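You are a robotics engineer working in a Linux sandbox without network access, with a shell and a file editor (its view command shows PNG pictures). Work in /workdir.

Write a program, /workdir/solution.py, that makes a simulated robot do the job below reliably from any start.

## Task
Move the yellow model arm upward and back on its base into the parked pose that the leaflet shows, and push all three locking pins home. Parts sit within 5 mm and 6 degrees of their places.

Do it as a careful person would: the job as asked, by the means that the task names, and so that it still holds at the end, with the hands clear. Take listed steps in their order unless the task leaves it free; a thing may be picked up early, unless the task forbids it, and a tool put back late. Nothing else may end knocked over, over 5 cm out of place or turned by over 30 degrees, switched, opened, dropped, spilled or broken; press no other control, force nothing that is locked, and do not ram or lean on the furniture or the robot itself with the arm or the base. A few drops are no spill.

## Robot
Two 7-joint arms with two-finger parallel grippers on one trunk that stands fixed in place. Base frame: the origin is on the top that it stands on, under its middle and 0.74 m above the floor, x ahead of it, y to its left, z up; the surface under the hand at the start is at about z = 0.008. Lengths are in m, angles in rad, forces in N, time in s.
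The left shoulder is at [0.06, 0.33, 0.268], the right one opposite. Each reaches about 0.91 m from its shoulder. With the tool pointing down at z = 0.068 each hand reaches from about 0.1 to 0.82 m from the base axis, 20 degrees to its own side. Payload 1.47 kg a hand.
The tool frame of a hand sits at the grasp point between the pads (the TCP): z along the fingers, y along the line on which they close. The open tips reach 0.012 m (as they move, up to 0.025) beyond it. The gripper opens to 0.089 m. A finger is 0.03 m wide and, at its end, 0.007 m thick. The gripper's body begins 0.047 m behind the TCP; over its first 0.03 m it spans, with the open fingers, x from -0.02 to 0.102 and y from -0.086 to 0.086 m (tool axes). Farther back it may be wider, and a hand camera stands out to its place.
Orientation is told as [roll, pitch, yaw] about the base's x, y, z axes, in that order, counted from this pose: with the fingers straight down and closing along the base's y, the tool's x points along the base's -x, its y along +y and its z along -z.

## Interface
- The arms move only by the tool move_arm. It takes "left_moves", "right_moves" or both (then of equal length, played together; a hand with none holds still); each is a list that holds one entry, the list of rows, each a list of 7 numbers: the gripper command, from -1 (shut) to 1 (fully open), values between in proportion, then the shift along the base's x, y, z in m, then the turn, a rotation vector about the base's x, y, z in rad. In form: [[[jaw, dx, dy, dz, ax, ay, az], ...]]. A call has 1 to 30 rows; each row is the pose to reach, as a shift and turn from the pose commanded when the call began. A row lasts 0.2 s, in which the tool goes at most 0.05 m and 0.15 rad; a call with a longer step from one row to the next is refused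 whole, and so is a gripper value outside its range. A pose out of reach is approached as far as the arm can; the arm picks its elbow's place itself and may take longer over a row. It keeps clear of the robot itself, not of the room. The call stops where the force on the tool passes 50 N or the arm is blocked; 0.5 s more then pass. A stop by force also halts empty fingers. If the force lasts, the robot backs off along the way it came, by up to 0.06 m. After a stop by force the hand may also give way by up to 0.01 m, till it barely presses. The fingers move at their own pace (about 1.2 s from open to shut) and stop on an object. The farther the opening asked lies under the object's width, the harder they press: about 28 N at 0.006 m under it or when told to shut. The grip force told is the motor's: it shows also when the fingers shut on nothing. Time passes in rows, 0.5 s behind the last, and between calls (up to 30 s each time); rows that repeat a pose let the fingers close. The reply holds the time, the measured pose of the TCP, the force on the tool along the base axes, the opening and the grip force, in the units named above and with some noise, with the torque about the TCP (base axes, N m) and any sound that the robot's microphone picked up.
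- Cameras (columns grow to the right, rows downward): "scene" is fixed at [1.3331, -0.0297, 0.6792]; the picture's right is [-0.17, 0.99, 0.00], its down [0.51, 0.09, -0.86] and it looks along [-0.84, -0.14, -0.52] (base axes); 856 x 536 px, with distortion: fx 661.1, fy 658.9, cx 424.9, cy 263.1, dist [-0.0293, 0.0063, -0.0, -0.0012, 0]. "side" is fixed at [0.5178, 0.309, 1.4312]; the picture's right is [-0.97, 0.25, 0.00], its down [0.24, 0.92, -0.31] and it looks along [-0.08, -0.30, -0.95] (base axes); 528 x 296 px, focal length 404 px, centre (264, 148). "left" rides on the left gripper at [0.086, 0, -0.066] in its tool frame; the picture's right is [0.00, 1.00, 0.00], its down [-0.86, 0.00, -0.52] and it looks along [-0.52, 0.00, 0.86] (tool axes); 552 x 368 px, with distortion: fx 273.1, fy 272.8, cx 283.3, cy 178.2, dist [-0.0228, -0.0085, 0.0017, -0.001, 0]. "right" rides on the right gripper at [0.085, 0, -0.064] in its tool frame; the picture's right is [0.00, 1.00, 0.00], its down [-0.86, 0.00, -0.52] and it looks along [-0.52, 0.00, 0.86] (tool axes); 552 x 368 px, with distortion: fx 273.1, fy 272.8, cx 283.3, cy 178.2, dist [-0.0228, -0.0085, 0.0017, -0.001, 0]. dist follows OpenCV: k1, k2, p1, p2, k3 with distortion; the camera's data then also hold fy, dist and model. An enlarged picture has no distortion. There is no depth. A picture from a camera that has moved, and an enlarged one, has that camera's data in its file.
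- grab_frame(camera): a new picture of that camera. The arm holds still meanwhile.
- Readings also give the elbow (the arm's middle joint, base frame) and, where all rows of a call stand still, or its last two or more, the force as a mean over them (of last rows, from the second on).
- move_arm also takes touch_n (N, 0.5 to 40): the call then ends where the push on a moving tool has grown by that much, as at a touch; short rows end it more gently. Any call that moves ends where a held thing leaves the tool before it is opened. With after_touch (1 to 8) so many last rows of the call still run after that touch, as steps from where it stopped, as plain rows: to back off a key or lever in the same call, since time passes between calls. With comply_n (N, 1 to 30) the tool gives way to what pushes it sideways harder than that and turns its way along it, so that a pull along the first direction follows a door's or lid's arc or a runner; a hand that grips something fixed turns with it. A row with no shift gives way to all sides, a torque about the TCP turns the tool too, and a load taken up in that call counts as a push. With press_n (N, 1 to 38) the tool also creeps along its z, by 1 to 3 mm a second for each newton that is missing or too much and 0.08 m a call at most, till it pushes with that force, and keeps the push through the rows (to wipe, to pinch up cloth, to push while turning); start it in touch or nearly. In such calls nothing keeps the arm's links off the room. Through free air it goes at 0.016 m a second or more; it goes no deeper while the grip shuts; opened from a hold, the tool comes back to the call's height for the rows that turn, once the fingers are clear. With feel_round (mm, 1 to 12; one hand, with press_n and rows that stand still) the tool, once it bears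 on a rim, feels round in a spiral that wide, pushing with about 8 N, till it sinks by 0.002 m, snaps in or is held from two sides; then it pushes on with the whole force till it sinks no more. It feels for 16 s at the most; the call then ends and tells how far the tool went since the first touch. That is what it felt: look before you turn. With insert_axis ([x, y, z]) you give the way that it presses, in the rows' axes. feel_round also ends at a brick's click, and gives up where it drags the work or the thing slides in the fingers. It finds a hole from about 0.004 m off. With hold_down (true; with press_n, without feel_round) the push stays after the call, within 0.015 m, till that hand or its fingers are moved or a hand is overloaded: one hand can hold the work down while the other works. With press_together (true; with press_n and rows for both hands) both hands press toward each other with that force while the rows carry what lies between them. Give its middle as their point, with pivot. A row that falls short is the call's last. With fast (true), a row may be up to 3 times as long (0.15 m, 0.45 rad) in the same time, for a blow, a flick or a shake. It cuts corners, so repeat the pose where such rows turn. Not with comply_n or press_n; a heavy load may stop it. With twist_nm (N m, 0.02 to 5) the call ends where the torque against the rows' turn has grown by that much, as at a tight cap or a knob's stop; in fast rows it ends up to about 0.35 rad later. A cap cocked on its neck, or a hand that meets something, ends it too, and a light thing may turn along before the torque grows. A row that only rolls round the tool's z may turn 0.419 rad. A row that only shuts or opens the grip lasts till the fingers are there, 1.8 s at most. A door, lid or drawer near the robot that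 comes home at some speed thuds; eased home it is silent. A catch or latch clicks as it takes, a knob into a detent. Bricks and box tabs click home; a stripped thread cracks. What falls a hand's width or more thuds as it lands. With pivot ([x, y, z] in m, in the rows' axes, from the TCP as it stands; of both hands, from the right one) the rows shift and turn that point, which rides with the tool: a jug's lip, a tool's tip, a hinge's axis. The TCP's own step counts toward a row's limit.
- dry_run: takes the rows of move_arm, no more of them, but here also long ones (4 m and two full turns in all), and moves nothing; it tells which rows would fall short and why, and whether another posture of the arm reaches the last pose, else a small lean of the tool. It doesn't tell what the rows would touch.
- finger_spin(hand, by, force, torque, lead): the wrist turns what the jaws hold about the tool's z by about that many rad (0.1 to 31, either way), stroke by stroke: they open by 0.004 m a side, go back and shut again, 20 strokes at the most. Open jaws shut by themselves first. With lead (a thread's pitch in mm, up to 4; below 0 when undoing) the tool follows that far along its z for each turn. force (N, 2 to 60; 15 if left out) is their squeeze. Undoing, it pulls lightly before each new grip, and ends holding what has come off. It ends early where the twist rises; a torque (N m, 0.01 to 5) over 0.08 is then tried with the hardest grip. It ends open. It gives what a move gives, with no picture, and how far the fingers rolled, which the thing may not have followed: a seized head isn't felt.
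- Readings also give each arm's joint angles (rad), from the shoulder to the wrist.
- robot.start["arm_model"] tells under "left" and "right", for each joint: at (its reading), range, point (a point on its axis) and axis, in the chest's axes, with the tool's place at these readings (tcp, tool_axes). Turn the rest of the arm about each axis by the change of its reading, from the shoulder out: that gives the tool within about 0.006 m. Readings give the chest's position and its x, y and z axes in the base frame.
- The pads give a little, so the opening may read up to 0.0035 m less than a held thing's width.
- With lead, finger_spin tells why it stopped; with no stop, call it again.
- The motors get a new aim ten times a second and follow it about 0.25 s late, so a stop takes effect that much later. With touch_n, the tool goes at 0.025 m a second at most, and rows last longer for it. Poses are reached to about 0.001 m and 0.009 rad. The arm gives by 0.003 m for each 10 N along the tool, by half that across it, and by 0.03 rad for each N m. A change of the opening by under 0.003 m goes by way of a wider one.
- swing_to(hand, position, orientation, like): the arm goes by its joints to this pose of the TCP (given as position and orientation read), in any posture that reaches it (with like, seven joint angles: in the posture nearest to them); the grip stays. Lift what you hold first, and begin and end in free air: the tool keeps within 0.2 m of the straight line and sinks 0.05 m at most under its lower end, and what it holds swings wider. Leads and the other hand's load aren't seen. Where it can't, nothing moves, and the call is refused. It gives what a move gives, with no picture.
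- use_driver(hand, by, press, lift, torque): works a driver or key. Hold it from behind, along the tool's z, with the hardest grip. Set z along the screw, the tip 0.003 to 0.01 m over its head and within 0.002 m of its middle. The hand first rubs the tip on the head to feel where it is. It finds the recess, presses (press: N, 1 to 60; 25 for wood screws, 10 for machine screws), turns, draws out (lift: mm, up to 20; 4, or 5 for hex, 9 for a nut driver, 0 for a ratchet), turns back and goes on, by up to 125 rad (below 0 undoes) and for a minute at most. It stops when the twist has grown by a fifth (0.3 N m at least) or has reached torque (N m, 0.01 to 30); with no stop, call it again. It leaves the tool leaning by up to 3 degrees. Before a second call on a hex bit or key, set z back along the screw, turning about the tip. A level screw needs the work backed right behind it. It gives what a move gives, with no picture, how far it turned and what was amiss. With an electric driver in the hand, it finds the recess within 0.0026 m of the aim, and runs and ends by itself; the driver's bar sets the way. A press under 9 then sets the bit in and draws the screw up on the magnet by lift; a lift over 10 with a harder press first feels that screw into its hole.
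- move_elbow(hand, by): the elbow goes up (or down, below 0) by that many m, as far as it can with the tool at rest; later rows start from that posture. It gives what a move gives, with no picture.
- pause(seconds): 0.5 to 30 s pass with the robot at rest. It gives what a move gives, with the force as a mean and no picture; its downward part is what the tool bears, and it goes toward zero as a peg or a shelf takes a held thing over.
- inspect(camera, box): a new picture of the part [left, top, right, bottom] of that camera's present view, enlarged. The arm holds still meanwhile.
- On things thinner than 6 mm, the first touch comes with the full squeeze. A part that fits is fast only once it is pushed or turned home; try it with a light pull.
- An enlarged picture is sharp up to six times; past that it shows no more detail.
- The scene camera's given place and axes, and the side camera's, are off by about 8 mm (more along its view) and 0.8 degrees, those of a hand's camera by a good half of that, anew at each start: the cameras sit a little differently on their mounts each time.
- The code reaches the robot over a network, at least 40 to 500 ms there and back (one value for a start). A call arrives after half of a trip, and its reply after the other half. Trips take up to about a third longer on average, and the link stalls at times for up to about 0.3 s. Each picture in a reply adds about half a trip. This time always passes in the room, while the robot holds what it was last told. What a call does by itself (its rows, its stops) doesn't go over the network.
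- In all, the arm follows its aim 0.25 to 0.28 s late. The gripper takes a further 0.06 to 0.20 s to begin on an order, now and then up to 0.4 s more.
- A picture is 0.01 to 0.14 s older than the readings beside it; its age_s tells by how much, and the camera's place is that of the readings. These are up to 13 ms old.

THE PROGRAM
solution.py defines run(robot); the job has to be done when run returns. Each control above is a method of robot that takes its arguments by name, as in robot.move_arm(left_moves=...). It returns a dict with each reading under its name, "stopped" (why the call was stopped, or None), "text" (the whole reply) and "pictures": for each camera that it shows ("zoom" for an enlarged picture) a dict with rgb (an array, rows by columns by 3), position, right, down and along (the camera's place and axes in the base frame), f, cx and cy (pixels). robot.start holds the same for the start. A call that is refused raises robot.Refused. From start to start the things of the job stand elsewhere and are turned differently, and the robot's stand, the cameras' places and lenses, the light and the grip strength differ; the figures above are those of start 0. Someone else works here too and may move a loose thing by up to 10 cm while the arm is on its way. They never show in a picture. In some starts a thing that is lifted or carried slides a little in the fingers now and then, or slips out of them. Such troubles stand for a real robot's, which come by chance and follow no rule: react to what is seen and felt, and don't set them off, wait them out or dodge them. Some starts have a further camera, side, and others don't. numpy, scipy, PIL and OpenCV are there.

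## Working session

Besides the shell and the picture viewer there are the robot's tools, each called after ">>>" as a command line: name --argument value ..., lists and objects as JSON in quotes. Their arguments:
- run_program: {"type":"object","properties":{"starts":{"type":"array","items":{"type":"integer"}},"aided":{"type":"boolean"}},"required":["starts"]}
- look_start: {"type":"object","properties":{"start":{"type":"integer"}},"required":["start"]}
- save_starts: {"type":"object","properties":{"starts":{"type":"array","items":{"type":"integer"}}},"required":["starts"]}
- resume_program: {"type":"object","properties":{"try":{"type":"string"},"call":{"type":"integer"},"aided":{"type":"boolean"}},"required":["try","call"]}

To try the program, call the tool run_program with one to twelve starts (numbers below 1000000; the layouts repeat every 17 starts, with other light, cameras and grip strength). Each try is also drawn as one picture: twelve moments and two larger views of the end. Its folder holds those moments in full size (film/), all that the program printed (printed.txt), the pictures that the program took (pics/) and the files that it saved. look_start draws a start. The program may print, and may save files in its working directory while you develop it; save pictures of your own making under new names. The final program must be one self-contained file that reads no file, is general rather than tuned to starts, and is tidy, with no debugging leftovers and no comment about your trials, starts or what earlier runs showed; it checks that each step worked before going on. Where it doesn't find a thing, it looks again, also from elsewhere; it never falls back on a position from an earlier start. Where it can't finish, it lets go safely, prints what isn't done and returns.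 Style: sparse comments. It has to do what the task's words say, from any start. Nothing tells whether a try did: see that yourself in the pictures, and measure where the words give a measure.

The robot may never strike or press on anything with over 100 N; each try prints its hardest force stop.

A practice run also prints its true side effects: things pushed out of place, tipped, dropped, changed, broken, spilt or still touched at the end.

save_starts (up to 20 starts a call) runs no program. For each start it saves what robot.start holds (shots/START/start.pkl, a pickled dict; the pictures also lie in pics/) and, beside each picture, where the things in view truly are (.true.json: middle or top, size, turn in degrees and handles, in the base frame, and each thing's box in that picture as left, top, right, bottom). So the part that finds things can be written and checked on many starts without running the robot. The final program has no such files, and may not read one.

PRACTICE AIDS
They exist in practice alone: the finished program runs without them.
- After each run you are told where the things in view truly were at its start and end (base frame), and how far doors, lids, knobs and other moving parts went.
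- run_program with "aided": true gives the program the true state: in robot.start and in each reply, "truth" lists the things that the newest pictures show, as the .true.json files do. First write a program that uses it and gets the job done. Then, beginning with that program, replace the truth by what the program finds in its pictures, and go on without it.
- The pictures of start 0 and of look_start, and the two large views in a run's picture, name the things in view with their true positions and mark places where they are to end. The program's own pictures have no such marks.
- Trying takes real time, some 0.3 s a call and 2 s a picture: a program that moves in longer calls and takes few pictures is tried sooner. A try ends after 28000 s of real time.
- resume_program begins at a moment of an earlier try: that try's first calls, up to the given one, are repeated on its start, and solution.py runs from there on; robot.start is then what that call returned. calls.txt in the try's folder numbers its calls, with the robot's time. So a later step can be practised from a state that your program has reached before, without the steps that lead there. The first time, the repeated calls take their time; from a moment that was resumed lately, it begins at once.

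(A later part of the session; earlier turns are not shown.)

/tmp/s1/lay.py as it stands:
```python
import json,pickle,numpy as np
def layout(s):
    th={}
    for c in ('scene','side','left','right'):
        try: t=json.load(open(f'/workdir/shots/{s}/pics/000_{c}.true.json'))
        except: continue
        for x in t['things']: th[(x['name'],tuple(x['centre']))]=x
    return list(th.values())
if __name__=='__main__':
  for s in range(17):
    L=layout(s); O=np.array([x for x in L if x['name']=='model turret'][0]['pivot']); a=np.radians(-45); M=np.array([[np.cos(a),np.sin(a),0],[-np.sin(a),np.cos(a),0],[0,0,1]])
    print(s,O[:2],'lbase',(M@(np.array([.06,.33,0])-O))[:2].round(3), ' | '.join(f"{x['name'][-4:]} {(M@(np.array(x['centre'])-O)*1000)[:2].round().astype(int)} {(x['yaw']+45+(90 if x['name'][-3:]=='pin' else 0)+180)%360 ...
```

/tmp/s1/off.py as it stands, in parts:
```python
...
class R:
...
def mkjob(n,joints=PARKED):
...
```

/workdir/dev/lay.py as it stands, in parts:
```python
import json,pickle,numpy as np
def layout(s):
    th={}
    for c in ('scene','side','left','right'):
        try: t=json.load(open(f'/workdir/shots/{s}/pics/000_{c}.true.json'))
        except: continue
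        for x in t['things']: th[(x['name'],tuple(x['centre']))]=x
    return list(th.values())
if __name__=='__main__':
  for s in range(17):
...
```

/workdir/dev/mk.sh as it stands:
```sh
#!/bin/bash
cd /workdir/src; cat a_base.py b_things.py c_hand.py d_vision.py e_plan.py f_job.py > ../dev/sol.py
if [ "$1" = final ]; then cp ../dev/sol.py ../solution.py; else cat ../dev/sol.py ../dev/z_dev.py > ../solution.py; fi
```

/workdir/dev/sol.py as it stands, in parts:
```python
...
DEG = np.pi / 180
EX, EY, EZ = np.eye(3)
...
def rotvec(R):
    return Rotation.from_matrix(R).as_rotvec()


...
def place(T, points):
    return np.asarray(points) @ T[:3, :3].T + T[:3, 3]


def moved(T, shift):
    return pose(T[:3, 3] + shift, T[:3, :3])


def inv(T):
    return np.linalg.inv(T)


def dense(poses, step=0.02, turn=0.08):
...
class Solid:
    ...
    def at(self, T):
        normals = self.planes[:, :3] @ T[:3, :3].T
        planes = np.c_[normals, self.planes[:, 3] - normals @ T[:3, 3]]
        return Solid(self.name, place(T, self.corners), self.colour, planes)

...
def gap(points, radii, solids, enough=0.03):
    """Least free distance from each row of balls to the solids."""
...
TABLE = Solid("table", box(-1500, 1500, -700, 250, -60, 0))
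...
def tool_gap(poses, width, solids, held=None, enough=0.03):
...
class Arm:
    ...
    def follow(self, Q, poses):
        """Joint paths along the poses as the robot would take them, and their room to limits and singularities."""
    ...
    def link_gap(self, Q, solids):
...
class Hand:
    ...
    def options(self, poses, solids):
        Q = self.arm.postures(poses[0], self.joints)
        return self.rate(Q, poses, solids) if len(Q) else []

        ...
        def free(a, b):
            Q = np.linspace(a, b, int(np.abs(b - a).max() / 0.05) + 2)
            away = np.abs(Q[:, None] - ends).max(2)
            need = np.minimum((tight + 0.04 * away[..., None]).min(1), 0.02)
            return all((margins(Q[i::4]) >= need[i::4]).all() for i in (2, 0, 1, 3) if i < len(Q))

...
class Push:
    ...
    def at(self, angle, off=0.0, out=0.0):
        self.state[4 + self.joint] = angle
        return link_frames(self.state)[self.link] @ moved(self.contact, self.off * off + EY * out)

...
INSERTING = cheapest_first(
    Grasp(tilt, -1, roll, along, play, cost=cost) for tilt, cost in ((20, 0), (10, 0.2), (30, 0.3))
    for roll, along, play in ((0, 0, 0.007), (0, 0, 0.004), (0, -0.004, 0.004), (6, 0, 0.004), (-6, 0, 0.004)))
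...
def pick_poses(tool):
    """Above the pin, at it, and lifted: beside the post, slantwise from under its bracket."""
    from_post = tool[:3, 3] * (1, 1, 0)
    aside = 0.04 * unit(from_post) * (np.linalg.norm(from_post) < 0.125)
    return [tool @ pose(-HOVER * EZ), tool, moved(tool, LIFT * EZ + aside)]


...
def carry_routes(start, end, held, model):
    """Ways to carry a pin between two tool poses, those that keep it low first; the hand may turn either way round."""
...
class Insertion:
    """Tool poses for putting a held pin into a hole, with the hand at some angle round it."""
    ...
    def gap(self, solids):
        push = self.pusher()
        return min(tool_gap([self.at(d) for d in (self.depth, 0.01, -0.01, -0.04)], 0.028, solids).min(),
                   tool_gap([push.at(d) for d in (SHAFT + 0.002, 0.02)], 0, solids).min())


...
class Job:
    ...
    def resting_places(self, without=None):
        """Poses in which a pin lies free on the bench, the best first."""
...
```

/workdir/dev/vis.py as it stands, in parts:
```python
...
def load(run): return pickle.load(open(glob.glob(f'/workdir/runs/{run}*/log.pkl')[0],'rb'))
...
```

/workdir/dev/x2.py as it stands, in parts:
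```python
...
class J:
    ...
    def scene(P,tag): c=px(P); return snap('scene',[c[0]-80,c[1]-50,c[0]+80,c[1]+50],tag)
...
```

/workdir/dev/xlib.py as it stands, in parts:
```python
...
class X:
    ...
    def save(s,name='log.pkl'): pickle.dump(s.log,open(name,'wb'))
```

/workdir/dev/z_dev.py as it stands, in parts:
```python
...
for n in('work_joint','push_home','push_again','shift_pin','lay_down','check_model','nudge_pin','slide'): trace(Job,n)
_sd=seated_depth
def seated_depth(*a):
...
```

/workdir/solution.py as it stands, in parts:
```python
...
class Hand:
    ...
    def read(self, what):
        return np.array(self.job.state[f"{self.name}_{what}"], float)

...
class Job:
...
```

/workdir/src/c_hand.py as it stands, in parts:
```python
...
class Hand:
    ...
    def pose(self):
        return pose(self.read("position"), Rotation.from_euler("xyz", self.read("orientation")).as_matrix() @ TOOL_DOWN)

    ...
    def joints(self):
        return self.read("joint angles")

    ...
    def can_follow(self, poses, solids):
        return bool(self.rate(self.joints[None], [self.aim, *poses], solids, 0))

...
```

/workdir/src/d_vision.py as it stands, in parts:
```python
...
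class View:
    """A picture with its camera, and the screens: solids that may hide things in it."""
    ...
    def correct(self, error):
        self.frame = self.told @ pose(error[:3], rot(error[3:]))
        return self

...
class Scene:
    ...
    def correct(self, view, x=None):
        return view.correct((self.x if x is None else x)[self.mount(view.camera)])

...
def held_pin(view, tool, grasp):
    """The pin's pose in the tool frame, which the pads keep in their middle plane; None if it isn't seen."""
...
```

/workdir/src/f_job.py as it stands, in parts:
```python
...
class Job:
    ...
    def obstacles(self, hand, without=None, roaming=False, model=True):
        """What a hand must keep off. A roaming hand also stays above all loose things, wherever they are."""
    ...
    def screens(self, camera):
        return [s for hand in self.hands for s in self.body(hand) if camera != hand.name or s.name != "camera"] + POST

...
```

```bash
cd /workdir; ls runs/023_start1013 runs/023_start1013/pics | head -80; tail -30 runs/023_start1013/calls.txt | cut -c1-260
```

```text
runs/023_start1013:
calls.txt
film
film.png
pics
printed.txt
solution.py

runs/023_start1013/pics:
000_left.json
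000_left.png
000_right.json
000_right.png
000_scene.json
000_scene.png
000_side.json
000_side.png
017_zoom.json
017_zoom.png
023_zoom.json
023_zoom.png
031_zoom.json
031_zoom.png
037_zoom.json
037_zoom.png
038_zoom.json
038_zoom.png
039_zoom.json
039_zoom.png
055_left.json
055_left.png
056_zoom.json
056_zoom.png
065_left.json
065_left.png
066_zoom.json
066_zoom.png
079_zoom.json
079_zoom.png
080_zoom.json
080_zoom.png
090_zoom.json
090_zoom.png
091_zoom.json
091_zoom.png
098_left.json
098_left.png
099_zoom.json
099_zoom.png
100_zoom.json
100_zoom.png
101_zoom.json
101_zoom.png
107_left.json
107_left.png
108_zoom.json
108_zoom.png
113_left.json
113_left.png
118_left.json
118_left.png
119_zoom.json
119_zoom.png
128_zoom.json
128_zoom.png
77 144.7 s move_arm
78 145.0 s grab_frame
79 145.8 s inspect
80 146.5 s inspect
81 147.2 s inspect
82 153.2 s move_arm
83 155.0 s swing_to
84 156.8 s swing_to
85 158.1 s move_arm
86 158.4 s grab_frame
87 159.1 s inspect
88 161.2 s swing_to
89 163.0 s swing_to
90 164.3 s move_arm
91 164.6 s grab_frame
92 171.5 s swing_to
93 173.4 s swing_to
94 174.7 s move_arm
95 175.0 s grab_frame
96 175.7 s inspect
97 176.5 s dry_run
98 177.8 s move_arm
99 180.3 s move_arm
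100 182.3 s move_arm
101 184.2 s move_arm
102 186.0 s move_arm
103 191.3 s move_arm
104 191.7 s inspect
105 193.1 s move_arm
106 222.9 s move_arm
```

View /workdir/runs/023_start1013/film.png

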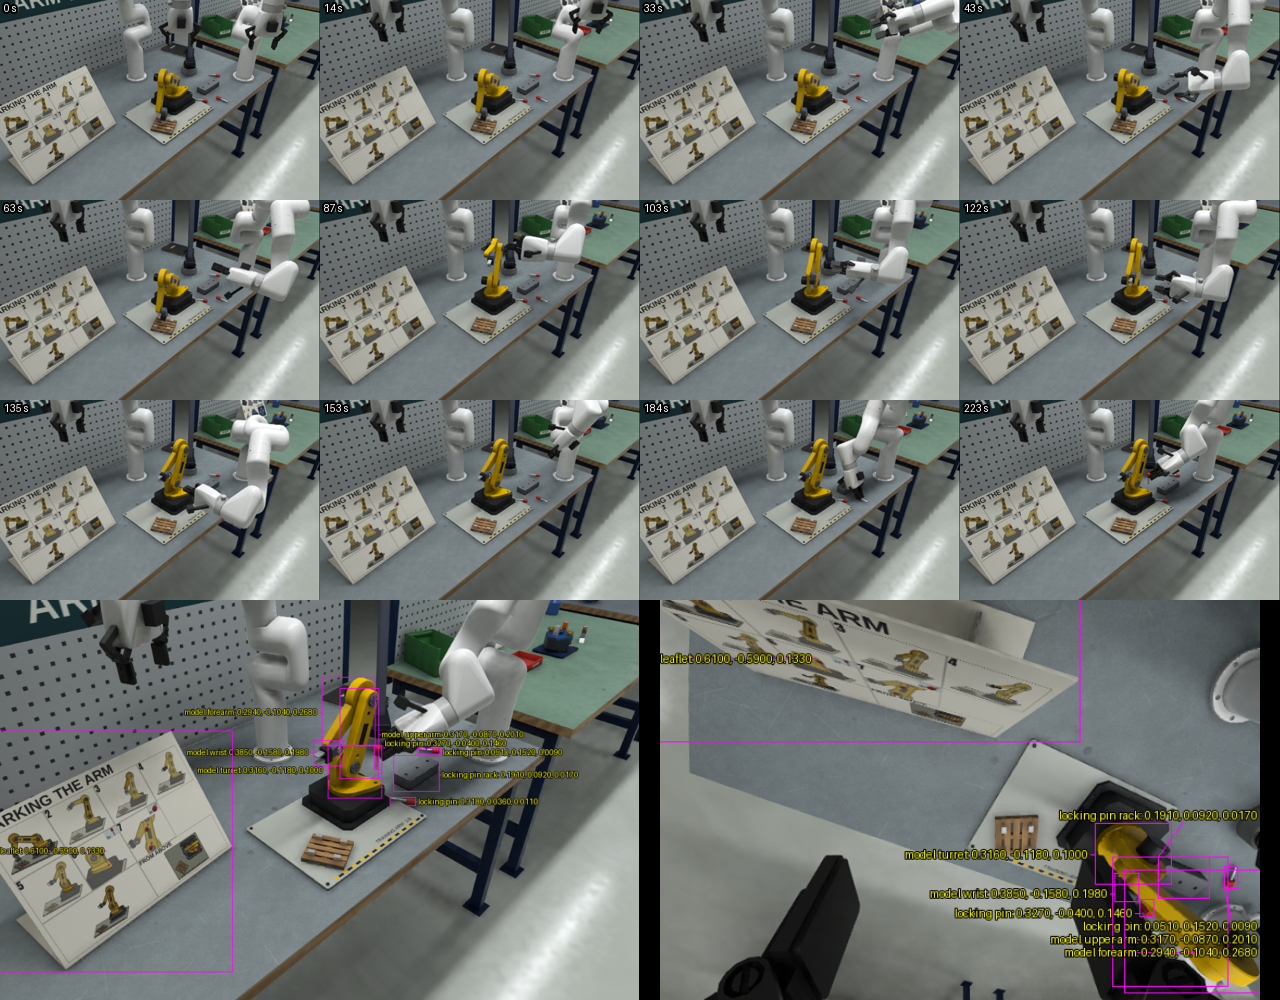

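View /workdir/runs/023_start1013/pics/128_zoom.png

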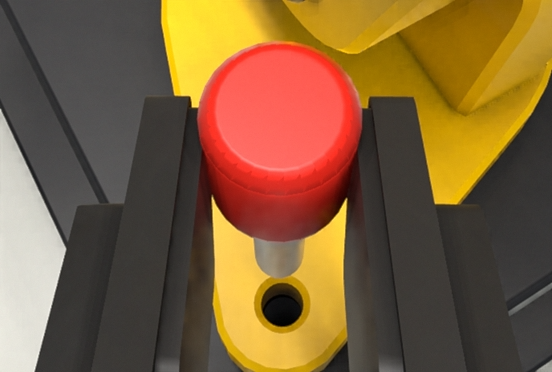

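```bash
cd /workdir; cp solution.py dev/final_v1.py; cat dev/off.py; cat runs/023_start1013/pics/128_zoom.json; python - <<'E'
s=open('dev/z_dev.py').read()
if 'free_hand_dump' not in s:
    s=s.replace("_sd=seated_depth","""_fh=Job.free_hand
def free_hand_dump(self,hand):
    if hand.held is not None and hand.width>.004: dump(self,'free')
    return _fh(self,hand)
Job.free_hand=free_hand_dump
def dump(j,tag):
    pickle.dump(dict(start={k:v for k,v in j.robot.start.items()},state={k:v for k,v in j.state.items() if k!='pictures'},x=j.scene.x,cov=j.scene.cov,rack=j.rack,pins=j.pins,entered=j.entered,home=j.home,setbacks=j.setbacks,
        hands={h.name:(h.aim,h.opening,h.held) for h in j.hands}),open(f'{tag}_{j.robot.n}.pkl','wb'))
_sp=Job.shift_pin
def sp(self,i): dump(self,'shift'); return _sp(self,i)
Job.shift_pin=sp
_sd=seated_depth""")
    open('dev/z_dev.py','w').write(s)
E
dev/mk.sh
```

```text
import pickle,numpy as np,time,sys
from sol import *
from lay import layout
np.set_printoptions(precision=3,suppress=True,linewidth=200)
class R:
    class Refused(Exception): pass
    def __init__(s,n): s.start=pickle.load(open(f'/workdir/shots/{n}/start.pkl','rb'))
def setq(job,hand,q):
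    T=hand.arm.forward(np.array(q)[None])[0][0]; st=job.state=dict(job.state); n=hand.name
    st[n+'_position']=T[:3,3]; st[n+'_orientation']=Rotation.from_matrix(T[:3,:3]@TOOL_DOWN).as_euler('xyz'); st[n+'_joint angles']=np.array(q); hand.aim=hand.pose
def mkjob(n,joints=PARKED):
    job=Job(R(n)); L=layout(n); O=[x for x in L if x['name']=='model turret'][0]['pivot']
    job.scene=Scene(np.r_[O[0],O[1],0,-45*DEG]); job.scene.x[4:8]=joints
    for x in L:
        if x['name']=='locking pin rack': job.rack=pose([*x['centre'][:2],0],rot(EZ*x['yaw']*DEG))
        if x['name']=='locking pin':
            a=(x['yaw']+90)*DEG; e=(90-x['tilt'])*DEG; d=np.array([np.cos(a)*np.cos(e),np.sin(a)*np.cos(e),-np.sin(e)])
            if abs(e)<.2 and x['centre'][2]>.0095: d[2]*=-1
            job.pins.append(pin_pose(np.array(x['centre'])-.022*d,d))
    setq(job,job.right,[-0.35,0.1,0,1.35,0,1.69,-2.8])
    return job
{"position": [0.317, -0.0029, 0.2775], "right": [-0.9688, -0.2477, -0.0024], "down": [-0.2146, 0.8443, -0.4909], "along": [0.1236, -0.4752, -0.8712], "f": 943.6, "cx": 281.8, "cy": -28.7, "age_s": 0.04}
```

>>> run_program --starts '[1013,1019]' --aided true

```text
start 1013: the program ran to its end; ended at 408 s after 199 calls; force stops 0; side effects: none; picture: runs/024_start1013/film.png
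truly, at the start (base frame, m): locking pin middle [0.051, 0.152, 0.009], turned 170.0 degrees; locking pin middle [0.31, 0.149, 0.009], turned -42.0 degrees; locking pin middle [0.318, 0.036, 0.011], turned 173.0 degrees; model upper arm middle [0.389, -0.12, 0.172], turned to -55.0 degrees (shut -55.0, open 18.0); model forearm middle [0.468, -0.174, 0.196], turned to -98.0 degrees (shut -148.0, open -60.0); model turret middle [0.319, -0.121, 0.1], turned to 28.0 degrees (shut -40.0, open 60.0); model wrist middle [0.522, -0.162, 0.08], turned to -27.0 degrees (shut -50.0, open 35.0); locking pin rack middle [0.191, 0.092, 0.017], turned 135.0 degrees
truly, at the end (base frame, m): locking pin middle [0.304, -0.073, 0.26], turned 133.0 degrees; locking pin middle [0.325, -0.04, 0.062], turned -53.0 degrees; locking pin middle [0.328, -0.097, 0.157], turned 135.0 degrees; model upper arm middle [0.317, -0.087, 0.201], turned to 18.3 degrees (shut -55.0, open 18.0); locking pin rack middle [0.191, 0.092, 0.017], turned 135.0 degrees; model forearm middle [0.294, -0.105, 0.268], turned to -148.3 degrees (shut -148.0, open -60.0); model turret middle [0.316, -0.118, 0.1], turned to -0.0 degrees (shut -40.0, open 60.0); model wrist middle [0.386, -0.158, 0.197], turned to 34.3 degrees (shut -50.0, open 35.0); leaflet middle [0.61, -0.59, 0.133], turned 144.0 degrees
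truly, parts that move: model upper arm turns from -55 (shut) to 18 (open) degrees: -55 at the start, -55 to 18.3 on the way, 18.3 at the end; model forearm turns from -148 (shut) to -60 (open) degrees: -98 at the start, -148.3 to -98 on the way, -148.3 at the end; model turret turns from -40 (shut) to 60 (open) degrees: 28 at the start, -0.1 to 29.5 on the way, -0 at the end; model wrist turns from -50 (shut) to 35 (open) degrees: -27 at the start, -27.3 to 35.3 on the way, 34.3 at the end
The model arm is parked and its three pins are home.

start 1019: the program ran to its end; ended at 336 s after 176 calls; force stops 0; side effects: none; picture: runs/024_start1019/film.png
truly, at the start (base frame, m): locking pin middle [0.233, -0.081, 0.009], turned -101.0 degrees; locking pin middle [0.372, 0.022, 0.009], turned -133.0 degrees; locking pin middle [0.311, 0.146, 0.009], turned -48.0 degrees; model upper arm middle [0.46, -0.19, 0.172], turned to -55.0 degrees (shut -55.0, open 18.0); model turret middle [0.39, -0.192, 0.1], turned to 28.0 degrees (shut -40.0, open 60.0); model forearm middle [0.538, -0.245, 0.196], turned to -98.0 degrees (shut -148.0, open -60.0); locking pin rack middle [0.262, 0.021, 0.017], turned 135.0 degrees; model wrist middle [0.593, -0.233, 0.08], turned to -27.0 degrees (shut -50.0, open 35.0)
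truly, at the end (base frame, m): locking pin middle [0.396, -0.11, 0.062], turned -45.0 degrees; locking pin middle [0.374, -0.144, 0.26], turned 135.0 degrees; locking pin middle [0.399, -0.168, 0.157], turned 144.0 degrees; model upper arm middle [0.388, -0.158, 0.201], turned to 18.3 degrees (shut -55.0, open 18.0); locking pin rack middle [0.262, 0.021, 0.017], turned 135.0 degrees; model forearm middle [0.364, -0.175, 0.268], turned to -148.3 degrees (shut -148.0, open -60.0); model turret middle [0.387, -0.188, 0.1], turned to 0.0 degrees (shut -40.0, open 60.0); model wrist middle [0.456, -0.228, 0.197], turned to 33.7 degrees (shut -50.0, open 35.0); leaflet middle [0.62, -0.641, 0.133], turned 135.0 degrees
truly, parts that move: model upper arm turns from -55 (shut) to 18 (open) degrees: -55 at the start, -55 to 18.3 on the way, 18.3 at the end; model turret turns from -40 (shut) to 60 (open) degrees: 28 at the start, 0 to 29.7 on the way, 0 at the end; model forearm turns from -148 (shut) to -60 (open) degrees: -98 at the start, -148.3 to -98 on the way, -148.3 at the end; model wrist turns from -50 (shut) to 35 (open) degrees: -27 at the start, -27.3 to 34.5 on the way, 33.7 at the end
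The model arm is parked and its three pins are home.
```

```bash
cd /workdir; cat > solution.py <<'E'
import pickle
def run(robot):
    out={'start':robot.start}
    out['move']=robot.pause(seconds=0.5)
    out['left']=robot.inspect(camera='left',box=[200,120,360,226])
    out['full']=robot.grab_frame(camera='left')
    pickle.dump(out,open('state.pkl','wb'))
    print(out['move']['text'])
    print([t for t in out['full']['truth'] if t['name']=='locking pin'])
E
cat runs/024_start1013/trace.txt | cut -c1-220 | grep -v measure_pin | sed -n 9,60p
```

```text
[62 121s cpu0.1] work_joint 3  
[64 121s cpu0.3] measure_joints  [  29.3   18.5 -148.3   34.9] [29.5, 18.3, -148.3, 35.3] [ 325.2 -113.    -0.3]
[70 136s cpu0.1] work_joint 0  
[72 136s cpu0.3] measure_joints  [  -0.5   18.3 -148.4   34.9] [-0.1, 18.3, -148.3, 34.9] [ 325.3 -112.9   -0.3]
[81 146s cpu0.7] scan left  pins 3 rack [-239.9   49.4]
   grasp left [-195.4  152.3    9.2] h93 r1 tilt 20 way [-0.9  0.   0.3] roll 0 open 0.032 cost 0.00 [-0.3 -0.9  1.3  2.7  0.7  0.9 -1.8]
[88 161s cpu0.3] scan left  pins 3 rack [-239.9   49.4]
[94 173s cpu0.3] pick left  True w 0.018
   held: sup [0.89, 0.71, 0.67] shift [-0.3  0.   1.2] pitch 0.9 err [ 0.3  0.5 -1.5] tilt 0.9/1 yaw 21.9
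[100 189s cpu0.2] insert 0  depth 28.5 psi 90
   guarded 6 STOP short 12.3 F [0.1 0.1 0.4]
[104 199s cpu0.0] push_home 0  
[109 205s cpu0.2] scan left  pins 2 rack [-240.    49.4]
   grasp left [-123.7  117.5    9.2] h-52 r4 tilt 30 way [-0.9  0.   0.5] roll 0 open 0.026 cost 0.76 [ 0.5 -0.2 -0.1  2.8  1.   0.6  1. ]
[116 217s cpu0.3] scan left  pins 2 rack [-240.8   51.4]
[122 228s cpu0.3] pick left  True w 0.018
   held: sup [0.77, 0.33, 0.6] shift [-0.7  0.   0.5] pitch -0.9 err [-1.9 -1.9 -0.2] tilt 89.2/91 yaw -0.6
[128 244s cpu0.2] insert 1  depth 27.6 psi 240
   guarded 6 STOP short 10.8 F [ 0.8  0.6 -0.8]
[132 255s cpu0.0] push_home 1  
[137 264s cpu0.2] scan left  pins 1 rack [-240.1   49.4]
   grasp left [-394.9   10.8    9.2] h-54 r1 tilt 0 way [0. 1. 0.] roll 0 open 0.078 cost 1.10 [ 1.1 -0.  -0.1  2.6 -2.8 -0.8 -2.6]
[146 301s cpu0.3] scan left  pins 1 rack [-240.1   49.4]
[152 313s cpu0.4] pick left  True w 0.0666
   guarded 3 STOP short 3.1 F [0.1 0.2 2. ]
[158 330s cpu0.0] lay_down left  
[158 330s cpu24.1] shift_pin 2  
[165 339s cpu0.4] scan left  pins 1 rack [-240.2   49.5]
   grasp left [-181.2  138.5    9.2] h134 r-1 tilt 10 way [-1.   0.   0.2] roll 0 open 0.032 cost 0.20 [ 0.9 -0.2 -0.   2.6 -0.2  0.9 -0.6]
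[171 348s cpu0.3] scan left  pins 1 rack [-239.4   49.7]
[177 360s cpu0.4] pick left  True w 0.018
   held: sup [0.9, 0.67, 0.57] shift [1.4 0.  1.3] pitch -1.2 err [-0.9 -1.6 -0.5] tilt 88.9/91 yaw 0.6
   guarded 5 ok short 1.6 F [-1.   2.8 -1. ]
[184 381s cpu0.2] insert 2  depth 31.4 psi 240
   guarded 6 STOP short 10.2 F [ 1.   0.5 -0.2]
[188 392s cpu0.0] push_home 2  
[199 405s cpu0.3] measure_joints  [   0.    18.5 -147.8   33.4] [-0.0, 18.3, -148.3, 34.3] [ 325.3 -112.9   -0.2]
   seated 0.044
   seated 0.044
   seated 0.044
[199 405s cpu0.5] check_model  
The model arm is parked and its three pins are home.
```

>>> resume_program --try "023_start1013" --call 105 --aided true

```text
start 1013: the program ran to its end; ended at 196 s after 3 calls; force stops 0; side effects: ma pin1 is still touched; picture: runs/025_start1013/film.png
truly, at the start (base frame, m): locking pin middle [0.051, 0.152, 0.009], turned 170.0 degrees; locking pin middle [0.31, 0.149, 0.009], turned -42.0 degrees; locking pin middle [0.318, 0.036, 0.011], turned 173.0 degrees; model upper arm middle [0.389, -0.12, 0.172], turned to -55.0 degrees (shut -55.0, open 18.0); model forearm middle [0.468, -0.174, 0.196], turned to -98.0 degrees (shut -148.0, open -60.0); model turret middle [0.319, -0.121, 0.1], turned to 28.0 degrees (shut -40.0, open 60.0); model wrist middle [0.522, -0.162, 0.08], turned to -27.0 degrees (shut -50.0, open 35.0); locking pin rack middle [0.191, 0.092, 0.017], turned 135.0 degrees
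truly, at the end (base frame, m): locking pin middle [0.051, 0.152, 0.009], turned 170.0 degrees; locking pin middle [0.327, -0.04, 0.146], turned 5.0 degrees; locking pin middle [0.318, 0.036, 0.011], turned 173.0 degrees; model upper arm middle [0.317, -0.087, 0.201], turned to 18.3 degrees (shut -55.0, open 18.0); model turret middle [0.316, -0.118, 0.1], turned to -0.2 degrees (shut -40.0, open 60.0); model forearm middle [0.294, -0.104, 0.268], turned to -148.3 degrees (shut -148.0, open -60.0); model wrist middle [0.385, -0.158, 0.198], turned to 35.3 degrees (shut -50.0, open 35.0); locking pin rack middle [0.191, 0.092, 0.017], turned 135.0 degrees; leaflet middle [0.61, -0.59, 0.133], turned 144.0 degrees
truly, parts that move: model upper arm turns from -55 (shut) to 18 (open) degrees: -55 at the start, -55 to 18.3 on the way, 18.3 at the end; model forearm turns from -148 (shut) to -60 (open) degrees: -98 at the start, -148.3 to -98 on the way, -148.3 at the end; model turret turns from -40 (shut) to 60 (open) degrees: 28 at the start, -0.2 to 29.2 on the way, -0.2 at the end; model wrist turns from -50 (shut) to 35 (open) degrees: -27 at the start, -27.2 to 35.3 on the way, 35.3 at the end
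time_s: 194.5
left_position: [0.3216, -0.0179, 0.1701]
left_orientation: [0.001, 1.065, 1.824]
left_ft_force: [-0.4, -0.8, -0.5]
left_mean force: [0.0, 0.06, -0.29]
left_ft_torque: [0.05, -0.03, 0.03]
left_width: 0.0174
left_grasp_force: 24.6
left_joint angles: [1.009, -0.264, -0.204, 2.726, 2.183, 0.511, -2.56]
left_elbow: [0.0534, 0.359, 0.5625]
right_position: [0.5103, -0.4951, 0.4494]
right_orientation: [0.0, 0.0, 1.22]
right_ft_force: [-0.4, 0.1, -1.1]
right_mean force: [0.14, 0.16, 0.1]
right_ft_torque: [-0.01, -0.01, 0.03]
right_width: 0.089
right_grasp_force: 0.1
right_joint angles: [-0.361, 0.105, 0.012, 1.271, -0.002, 1.766, 1.571]
right_elbow: [0.1364, -0.3612, 0.5539]
chest position: [0.0001, -0.0001, 0.2681]
chest axes: [[1.0, 0.0, 0.0], [0.0, 1.0, 0.0], [0.0, 0.0, 1.0]]
[{'name': 'locking pin', 'centre': [0.051, 0.152, 0.009], 'size': [0.018, 0.018, 0.066], 'yaw': 170.0, 'tilt': 90, 'foot_top_z': [0.0, 0.018]}, {'name': 'locking pin', 'centre': [0.327, -0.04, 0.146], 'size': [0.018, 0.018, 0.066], 'yaw': 5.0, 'tilt': 1, 'foot_top_z': [0.113, 0.179]}, {'name': 'locking pin', 'centre': [0.318, 0.036, 0.011], 'size': [0.018, 0.018, 0.066], 'yaw': 173.0, 'tilt': 94, 'foot_top_z': [-0.002, 0.024]}]
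```

```bash
cd /workdir; dev/mk.sh final; cd dev; cat > t16.py <<'E'
from off import *
S=pickle.load(open('../runs/025_start1013/state.pkl','rb'))
j0=mkjob(10); r=R(10); r.start=dict(r.start)
D=pickle.load(open([f for f in __import__('glob').glob('../runs/024_start1013/shift_*.pkl')][0],'rb'))
r.start=D['start']; job=Job(r); job.scene=j0.scene; job.scene.x=D['x']; job.rack=j0.rack; job.pins=[j0.pins[0],j0.pins[2]]
print([p[:3,3] for p in j0.pins])
job.state=S['move']
for h in job.hands: h.aim=h.pose
h=job.left
v=job.scene.correct(View(S['left']['pictures']['zoom'],'left',job.screens('left')))
for g in INSERTING:
    if g.cost in (0,.2,.3) and g.opening>.03:
        held=held_pin(v,h.pose,g.pin); d=inv(g.pin)@held
        print('tilt',np.arcsin(g.pin[2,2])/DEG,d[:3,3]*1000,rotvec(d[:3,:3])/DEG,place(h.pose@held,.022*EZ))
        if abs(rotvec(d[:3,:3])[1])<5*DEG: H,G=held,g
h.held=H
hole=job.hole(0); A=inv(hole)@h.pose@H; ang=np.arctan2(A[1,0],A[0,0]); print('angle',ang/DEG)
solids=job.obstacles(h)
for nm,hh in (('planned',G.pin),('held',H)):
    I=Insertion(hole,ang,hh); P=[I.at(d) for d in(-.008,I.depth)]
    print(nm,I.depth,I.gap(solids),h.can_follow(P,solids))
    paths,room=h.arm.follow(h.joints[None],dense([h.aim,*P],.035,.15)); print(room,paths[0],h.arm.link_gap(paths[0],solids))
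print(h.arm.limits.T)
for s in solids:
    g=h.arm.link_gap(h.joints[None],[s])[0]
    if g<.02: print(s.name,g)
print('own',h.arm.link_gap(h.joints[None],[]), tool_gap([h.pose],.018,solids+[h.arm.column],H))
pickle.dump((job.state,job.scene.x,H,G.pin),open('/tmp/s1013.pkl','wb'))
E
OMP_NUM_THREADS=1 python t16.py
```

```text
[array([0.055, 0.174, 0.009]), array([0.295, 0.133, 0.009]), array([0.321, 0.058, 0.013])]Traceback (most recent call last):
  File "/workdir/dev/t16.py", line 13, in <module>
    held=held_pin(v,h.pose,g.pin); d=inv(g.pin)@held
                                     ~~~~~~~~~~^~~~~
ValueError: matmul: Input operand 1 does not have enough dimensions (has 0, gufunc core with signature (n?,k),(k,m?)->(n?,m?) requires 1)
```

```bash
cd /workdir/dev; sed -i 's/held=held_pin(v,h.pose,g.pin); d=/held=held_pin(v,h.pose,g.pin)\n        if held is None: continue\n        d=/' t16.py; OMP_NUM_THREADS=1 python t16.py
```

```text
[array([0.055, 0.174, 0.009]), array([0.295, 0.133, 0.009]), array([0.321, 0.058, 0.013])]Traceback (most recent call last):
  File "/workdir/dev/t16.py", line 18, in <module>
    h.held=H
           ^
NameError: name 'H' is not defined. Did you mean: 'h'?
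```

```bash
cd /workdir/dev; python - <<'E'
s=open('t16.py').read()
s=s.replace("v=job.scene.correct(View(S['left']['pictures']['zoom'],'left',job.screens('left')))","""import json
from PIL import Image
pic=json.load(open('../runs/023_start1013/pics/128_zoom.json')); pic['rgb']=np.array(Image.open('../runs/023_start1013/pics/128_zoom.png').convert('RGB'))
Image.fromarray(np.hstack([S['left']['pictures']['zoom']['rgb'],S['full']['pictures']['left']['rgb']])).save('../pics/s.png')
v=job.scene.correct(View(S['left']['pictures']['zoom'],'left',job.screens('left')))
print(v.told, h.pose)
pic['position']=v.told[:3,3]
for i,k in enumerate(('right','down','along')): pic[k]=v.told[:3,i]
v=job.scene.correct(View(pic,'left',job.screens('left')))""")
open('t16.py','w').write(s)
E
OMP_NUM_THREADS=1 python t16.py
```

```text
[array([0.055, 0.174, 0.009]), array([0.295, 0.133, 0.009]), array([0.321, 0.058, 0.013])]Traceback (most recent call last):
  File "/workdir/dev/t16.py", line 13, in <module>
    Image.fromarray(np.hstack([S['left']['pictures']['zoom']['rgb'],S['full']['pictures']['left']['rgb']])).save('../pics/s.png')
                    ~~~~~~~~~^^^^^^^^^^^^^^^^^^^^^^^^^^^^^^^^^^^^^^^^^^^^^^^^^^^^^^^^^^^^^^^^^^^^^^^^^^^^^
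    return _nx.concatenate(arrs, 1, dtype=dtype, casting=casting)
           ~~~~~~~~~~~~~~~^^^^^^^^^^^^^^^^^^^^^^^^^^^^^^^^^^^^^^^
ValueError: all the input array dimensions except for the concatenation axis must match exactly, but along dimension 0, the array at index 0 has size 372 and the array at index 1 has size 368
```

```bash
cd /workdir/dev; sed -i "s/\['zoom'\]\['rgb'\],S/['zoom']['rgb'][:368],S/" t16.py; OMP_NUM_THREADS=1 python t16.py
```

```text
[array([0.055, 0.174, 0.009]), array([0.295, 0.133, 0.009]), array([0.321, 0.058, 0.013])]
[[-0.969 -0.214  0.124  0.318]
 [-0.247  0.84  -0.482 -0.002]
 [-0.001 -0.498 -0.867  0.277]
 [ 0.     0.     0.     1.   ]] [[ 0.121 -0.968  0.218  0.322]
 [-0.469 -0.25  -0.847 -0.018]
 [ 0.875  0.    -0.485  0.17 ]
 [ 0.     0.     0.     1.   ]]
tilt 20.0 [ 1.788  0.    -2.072] [0.    7.494 0.   ] [ 0.327 -0.04   0.144]
tilt 10.000000000000002 [ 3.021  0.    -7.614] [ 0.    17.606  0.   ] [ 0.327 -0.04   0.144]
tilt 29.999999999999996 [0.376 0.    0.272] [ 0.    -1.868  0.   ] [ 0.327 -0.04   0.145]
angle 29.814597992318067
planned 0.024444109017063266 0.008269671458932787 True
[0.195] [[ 1.009 -0.262 -0.203  2.725  2.188  0.51  -2.563]
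 [ 0.995 -0.157 -0.206  2.724  2.269  0.579 -2.67 ]
 [ 0.981 -0.038 -0.216  2.72   2.342  0.68  -2.774]] [0.042 0.055 0.06 ]
held 0.024429176195165554 0.008079040639285245 False
[-1.] [[ 1.009 -0.262 -0.203  2.725  2.188  0.51  -2.563]
 [ 0.985 -0.151 -0.216  2.739  2.289  0.63  -2.706]
 [ 0.973 -0.028 -0.227  2.735  2.355  0.735 -2.803]] [0.042 0.053 0.06 ]
[[-3.054 -2.025 -3.054 -0.052 -3.054 -1.658 -3.054]
 [ 3.054  2.059  3.054  3.159  3.054  3.107  3.054]]
own [0.042] [0.015]
```

```bash
cd /workdir/dev; cat >> t16.py <<'E'
import sol
held=H; width=.018
for rise in (0,.04):
  start=moved(h.aim,rise*EZ)
  for pin in job.resting_places():
    tool=pin@inv(held); sunk=max(0.,.001-tool_gap([tool],width,[TABLE.at(job.model)])[0])
    hover,tool,above=pick_poses(moved(tool,sunk*EZ)); loose=[s for s in solids if s.name!='table']
    g=tool_gap(dense([above,tool,hover]),width+.014,loose).min()
    P=inv(job.model)@pin; txt=f"{rise} {P[:2,3]} {np.arctan2(P[1,2],P[0,2])/DEG:.0f} sunk {sunk:.3f} g {g:.3f}"
    if sunk<=.015 and g>=.005:
        txt+=f" opt {len(h.options([above,tool,hover],solids))}"
        for routes in carry_routes(start,above,held,job.model):
            txt+=' | '
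            for route in routes:
                poses=dense(route,.025,.2); free=tool_gap(poses,width,solids+[h.arm.column],held,.012)
                if (free<np.minimum(.008,max(free[0],0)+.001*np.arange(len(free))-.0005)).any(): txt+='x'; continue
                paths,room=h.arm.follow(h.joints[None],dense(route+[tool,hover],.035,.15))
                txt+='E' if room[0]==-1 else 'r' if room[0]<.06 else 'l' if h.arm.link_gap(paths[0],solids).min()<.005 else '+'
    print(txt)
E
OMP_NUM_THREADS=1 python t16.py | tail -82
```

```text
[[-0.969 -0.214  0.124  0.318]
 [-0.247  0.84  -0.482 -0.002]
 [-0.001 -0.498 -0.867  0.277]
 [ 0.     0.     0.     1.   ]] [[ 0.121 -0.968  0.218  0.322]
 [-0.469 -0.25  -0.847 -0.018]
 [ 0.875  0.    -0.485  0.17 ]
 [ 0.     0.     0.     1.   ]]
tilt 20.0 [ 1.788  0.    -2.072] [0.    7.494 0.   ] [ 0.327 -0.04   0.144]
tilt 10.000000000000002 [ 3.021  0.    -7.614] [ 0.    17.606  0.   ] [ 0.327 -0.04   0.144]
tilt 29.999999999999996 [0.376 0.    0.272] [ 0.    -1.868  0.   ] [ 0.327 -0.04   0.145]
angle 29.814597992318067
planned 0.024444109017063266 0.008269671458932787 True
[0.195] [[ 1.009 -0.262 -0.203  2.725  2.188  0.51  -2.563]
 [ 0.995 -0.157 -0.206  2.724  2.269  0.579 -2.67 ]
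 [ 0.981 -0.038 -0.216  2.72   2.342  0.68  -2.774]] [0.042 0.055 0.06 ]
held 0.024429176195165554 0.008079040639285245 False
[-1.] [[ 1.009 -0.262 -0.203  2.725  2.188  0.51  -2.563]
 [ 0.985 -0.151 -0.216  2.739  2.289  0.63  -2.706]
 [ 0.973 -0.028 -0.227  2.735  2.355  0.735 -2.803]] [0.042 0.053 0.06 ]
[[-3.054 -2.025 -3.054 -0.052 -3.054 -1.658 -3.054]
 [ 3.054  2.059  3.054  3.159  3.054  3.107  3.054]]
own [0.042] [0.015]
0 [-0.2  -0.06] -135 sunk 0.000 g -0.019
0 [-0.2  -0.06] 180 sunk 0.000 g -0.018
0 [-0.2  -0.06] -90 sunk 0.000 g 0.004
0 [-0.2  -0.06] 135 sunk 0.000 g 0.006 opt 14 | xxExxExxExxExxx
0 [-0.2  -0.06] 90 sunk 0.000 g -0.015
0 [-0.2  -0.06] -45 sunk 0.000 g 0.004
0 [-0.2  -0.06] 45 sunk 0.000 g -0.026
0 [-0.2  -0.06] 0 sunk 0.000 g -0.012
0 [-0.2   0.14] -135 sunk 0.000 g 0.028 opt 11 | EEEEEEEEEEEExxE | xxrxxrrxrrxrrxr
0 [-0.2   0.14] 180 sunk 0.000 g 0.014 opt 17 | EEEEEEEEEEEEExE
0 [-0.2   0.14] 135 sunk 0.000 g -0.006
0 [-0.2   0.14] 90 sunk 0.000 g 0.004
0 [-0.2   0.14] -45 sunk 0.000 g 0.028 opt 2 | rxrrxrrxrrxrxxx | ExEExEExEExEExE
0 [-0.2   0.14] 45 sunk 0.000 g 0.004
0 [-0.16 -0.1 ] -135 sunk 0.000 g -0.019
0 [-0.16 -0.1 ] 180 sunk 0.000 g -0.011
0 [-0.16 -0.1 ] -90 sunk 0.000 g 0.004
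0 [-0.16 -0.1 ] 135 sunk 0.000 g 0.002
0 [-0.16 -0.1 ] 90 sunk 0.000 g 0.007 opt 0 | xxxxxxxEExExxxx | xxxxxxxxxxxxxxx
0 [-0.16 -0.1 ] -45 sunk 0.000 g 0.006 opt 0 | xxxxxxrxrrxExxx | xxxxxxExxExxxxx
0 [-0.26  0.14] -135 sunk 0.000 g 0.028 opt 12 | EEEEEEEEEEEExxE | rxrrxrrxrrxrxxr
0 [-0.26  0.14] 180 sunk 0.000 g 0.014 opt 14 | EEEEEEEEEEEEExE
0 [-0.26  0.14] 135 sunk 0.000 g 0.004
0 [-0.26  0.14] 90 sunk 0.000 g 0.004
0 [-0.26  0.14] -45 sunk 0.000 g 0.028 opt 0 | ExEExrExEExExxx | ExEExEExEExEExE
0 [-0.26  0.14] 45 sunk 0.000 g 0.013 opt 0 | EEEEEEEEEEEExxE | xxrxxrrxrrxrxxx
0 [-0.26  0.14] 0 sunk 0.000 g 0.014 opt 0 | EEEEEEEEEEEExEE | ExEExEExEExExxx
0 [-0.16 -0.02] -135 sunk 0.000 g -0.018
0 [-0.16 -0.02] 180 sunk 0.000 g -0.020
0 [-0.16 -0.02] -90 sunk 0.000 g 0.012 opt 15 | xxxxxxrrxErxxxx | xxxxxxExxExxxxx
0.04 [-0.2  -0.06] -135 sunk 0.000 g -0.019
0.04 [-0.2  -0.06] 180 sunk 0.000 g -0.018
0.04 [-0.2  -0.06] -90 sunk 0.000 g 0.004
0.04 [-0.2  -0.06] 135 sunk 0.000 g 0.006 opt 14 | xxExxExxExxExxx
0.04 [-0.2  -0.06] 90 sunk 0.000 g -0.015
0.04 [-0.2  -0.06] -45 sunk 0.000 g 0.004
0.04 [-0.2  -0.06] 45 sunk 0.000 g -0.026
0.04 [-0.2  -0.06] 0 sunk 0.000 g -0.012
0.04 [-0.2   0.14] -135 sunk 0.000 g 0.028 opt 11 | EEEEEEEEEEEExxE | xxrxxrrxrrxrrxr
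0.04 [-0.2   0.14] 180 sunk 0.000 g 0.014 opt 17 | EEEEEEEEEEEExxE
0.04 [-0.2   0.14] 135 sunk 0.000 g -0.006
0.04 [-0.2   0.14] 90 sunk 0.000 g 0.004
0.04 [-0.2   0.14] -45 sunk 0.000 g 0.028 opt 2 | rxrrxrrxrExrxxx | ExEExEExEExEExE
0.04 [-0.2   0.14] 45 sunk 0.000 g 0.004
0.04 [-0.16 -0.1 ] -135 sunk 0.000 g -0.019
0.04 [-0.16 -0.1 ] 180 sunk 0.000 g -0.011
0.04 [-0.16 -0.1 ] -90 sunk 0.000 g 0.004
0.04 [-0.16 -0.1 ] 135 sunk 0.000 g 0.002
0.04 [-0.16 -0.1 ] 90 sunk 0.000 g 0.007 opt 0 | xxxxxxxEExExxxx | xxxxxxxxxxxxxxx
0.04 [-0.16 -0.1 ] -45 sunk 0.000 g 0.006 opt 0 | xxxxxxExrExExxx | xxxxxxExxExxxxx
0.04 [-0.26  0.14] -135 sunk 0.000 g 0.028 opt 12 | EEEEEEEEEEEExxE | rxrrxrrxrrxrxxr
0.04 [-0.26  0.14] 180 sunk 0.000 g 0.014 opt 14 | EEEEEEEEEEEExxE
0.04 [-0.26  0.14] 135 sunk 0.000 g 0.004
0.04 [-0.26  0.14] 90 sunk 0.000 g 0.004
0.04 [-0.26  0.14] -45 sunk 0.000 g 0.028 opt 0 | ExEExrrxEExExxx | ExEExEExEExEExE
0.04 [-0.26  0.14] 45 sunk 0.000 g 0.013 opt 0 | EEEEEEEEEEEExEE | xxrxxrrxrrxrxxx
0.04 [-0.26  0.14] 0 sunk 0.000 g 0.014 opt 0 | EEEEEEEEEEEExEE | ExEExEExEExExxx
0.04 [-0.16 -0.02] -135 sunk 0.000 g -0.018
0.04 [-0.16 -0.02] 180 sunk 0.000 g -0.020
0.04 [-0.16 -0.02] -90 sunk 0.000 g 0.012 opt 15 | xxxxxxErxErxxxx | xxxxxxExxrxxxxx
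```

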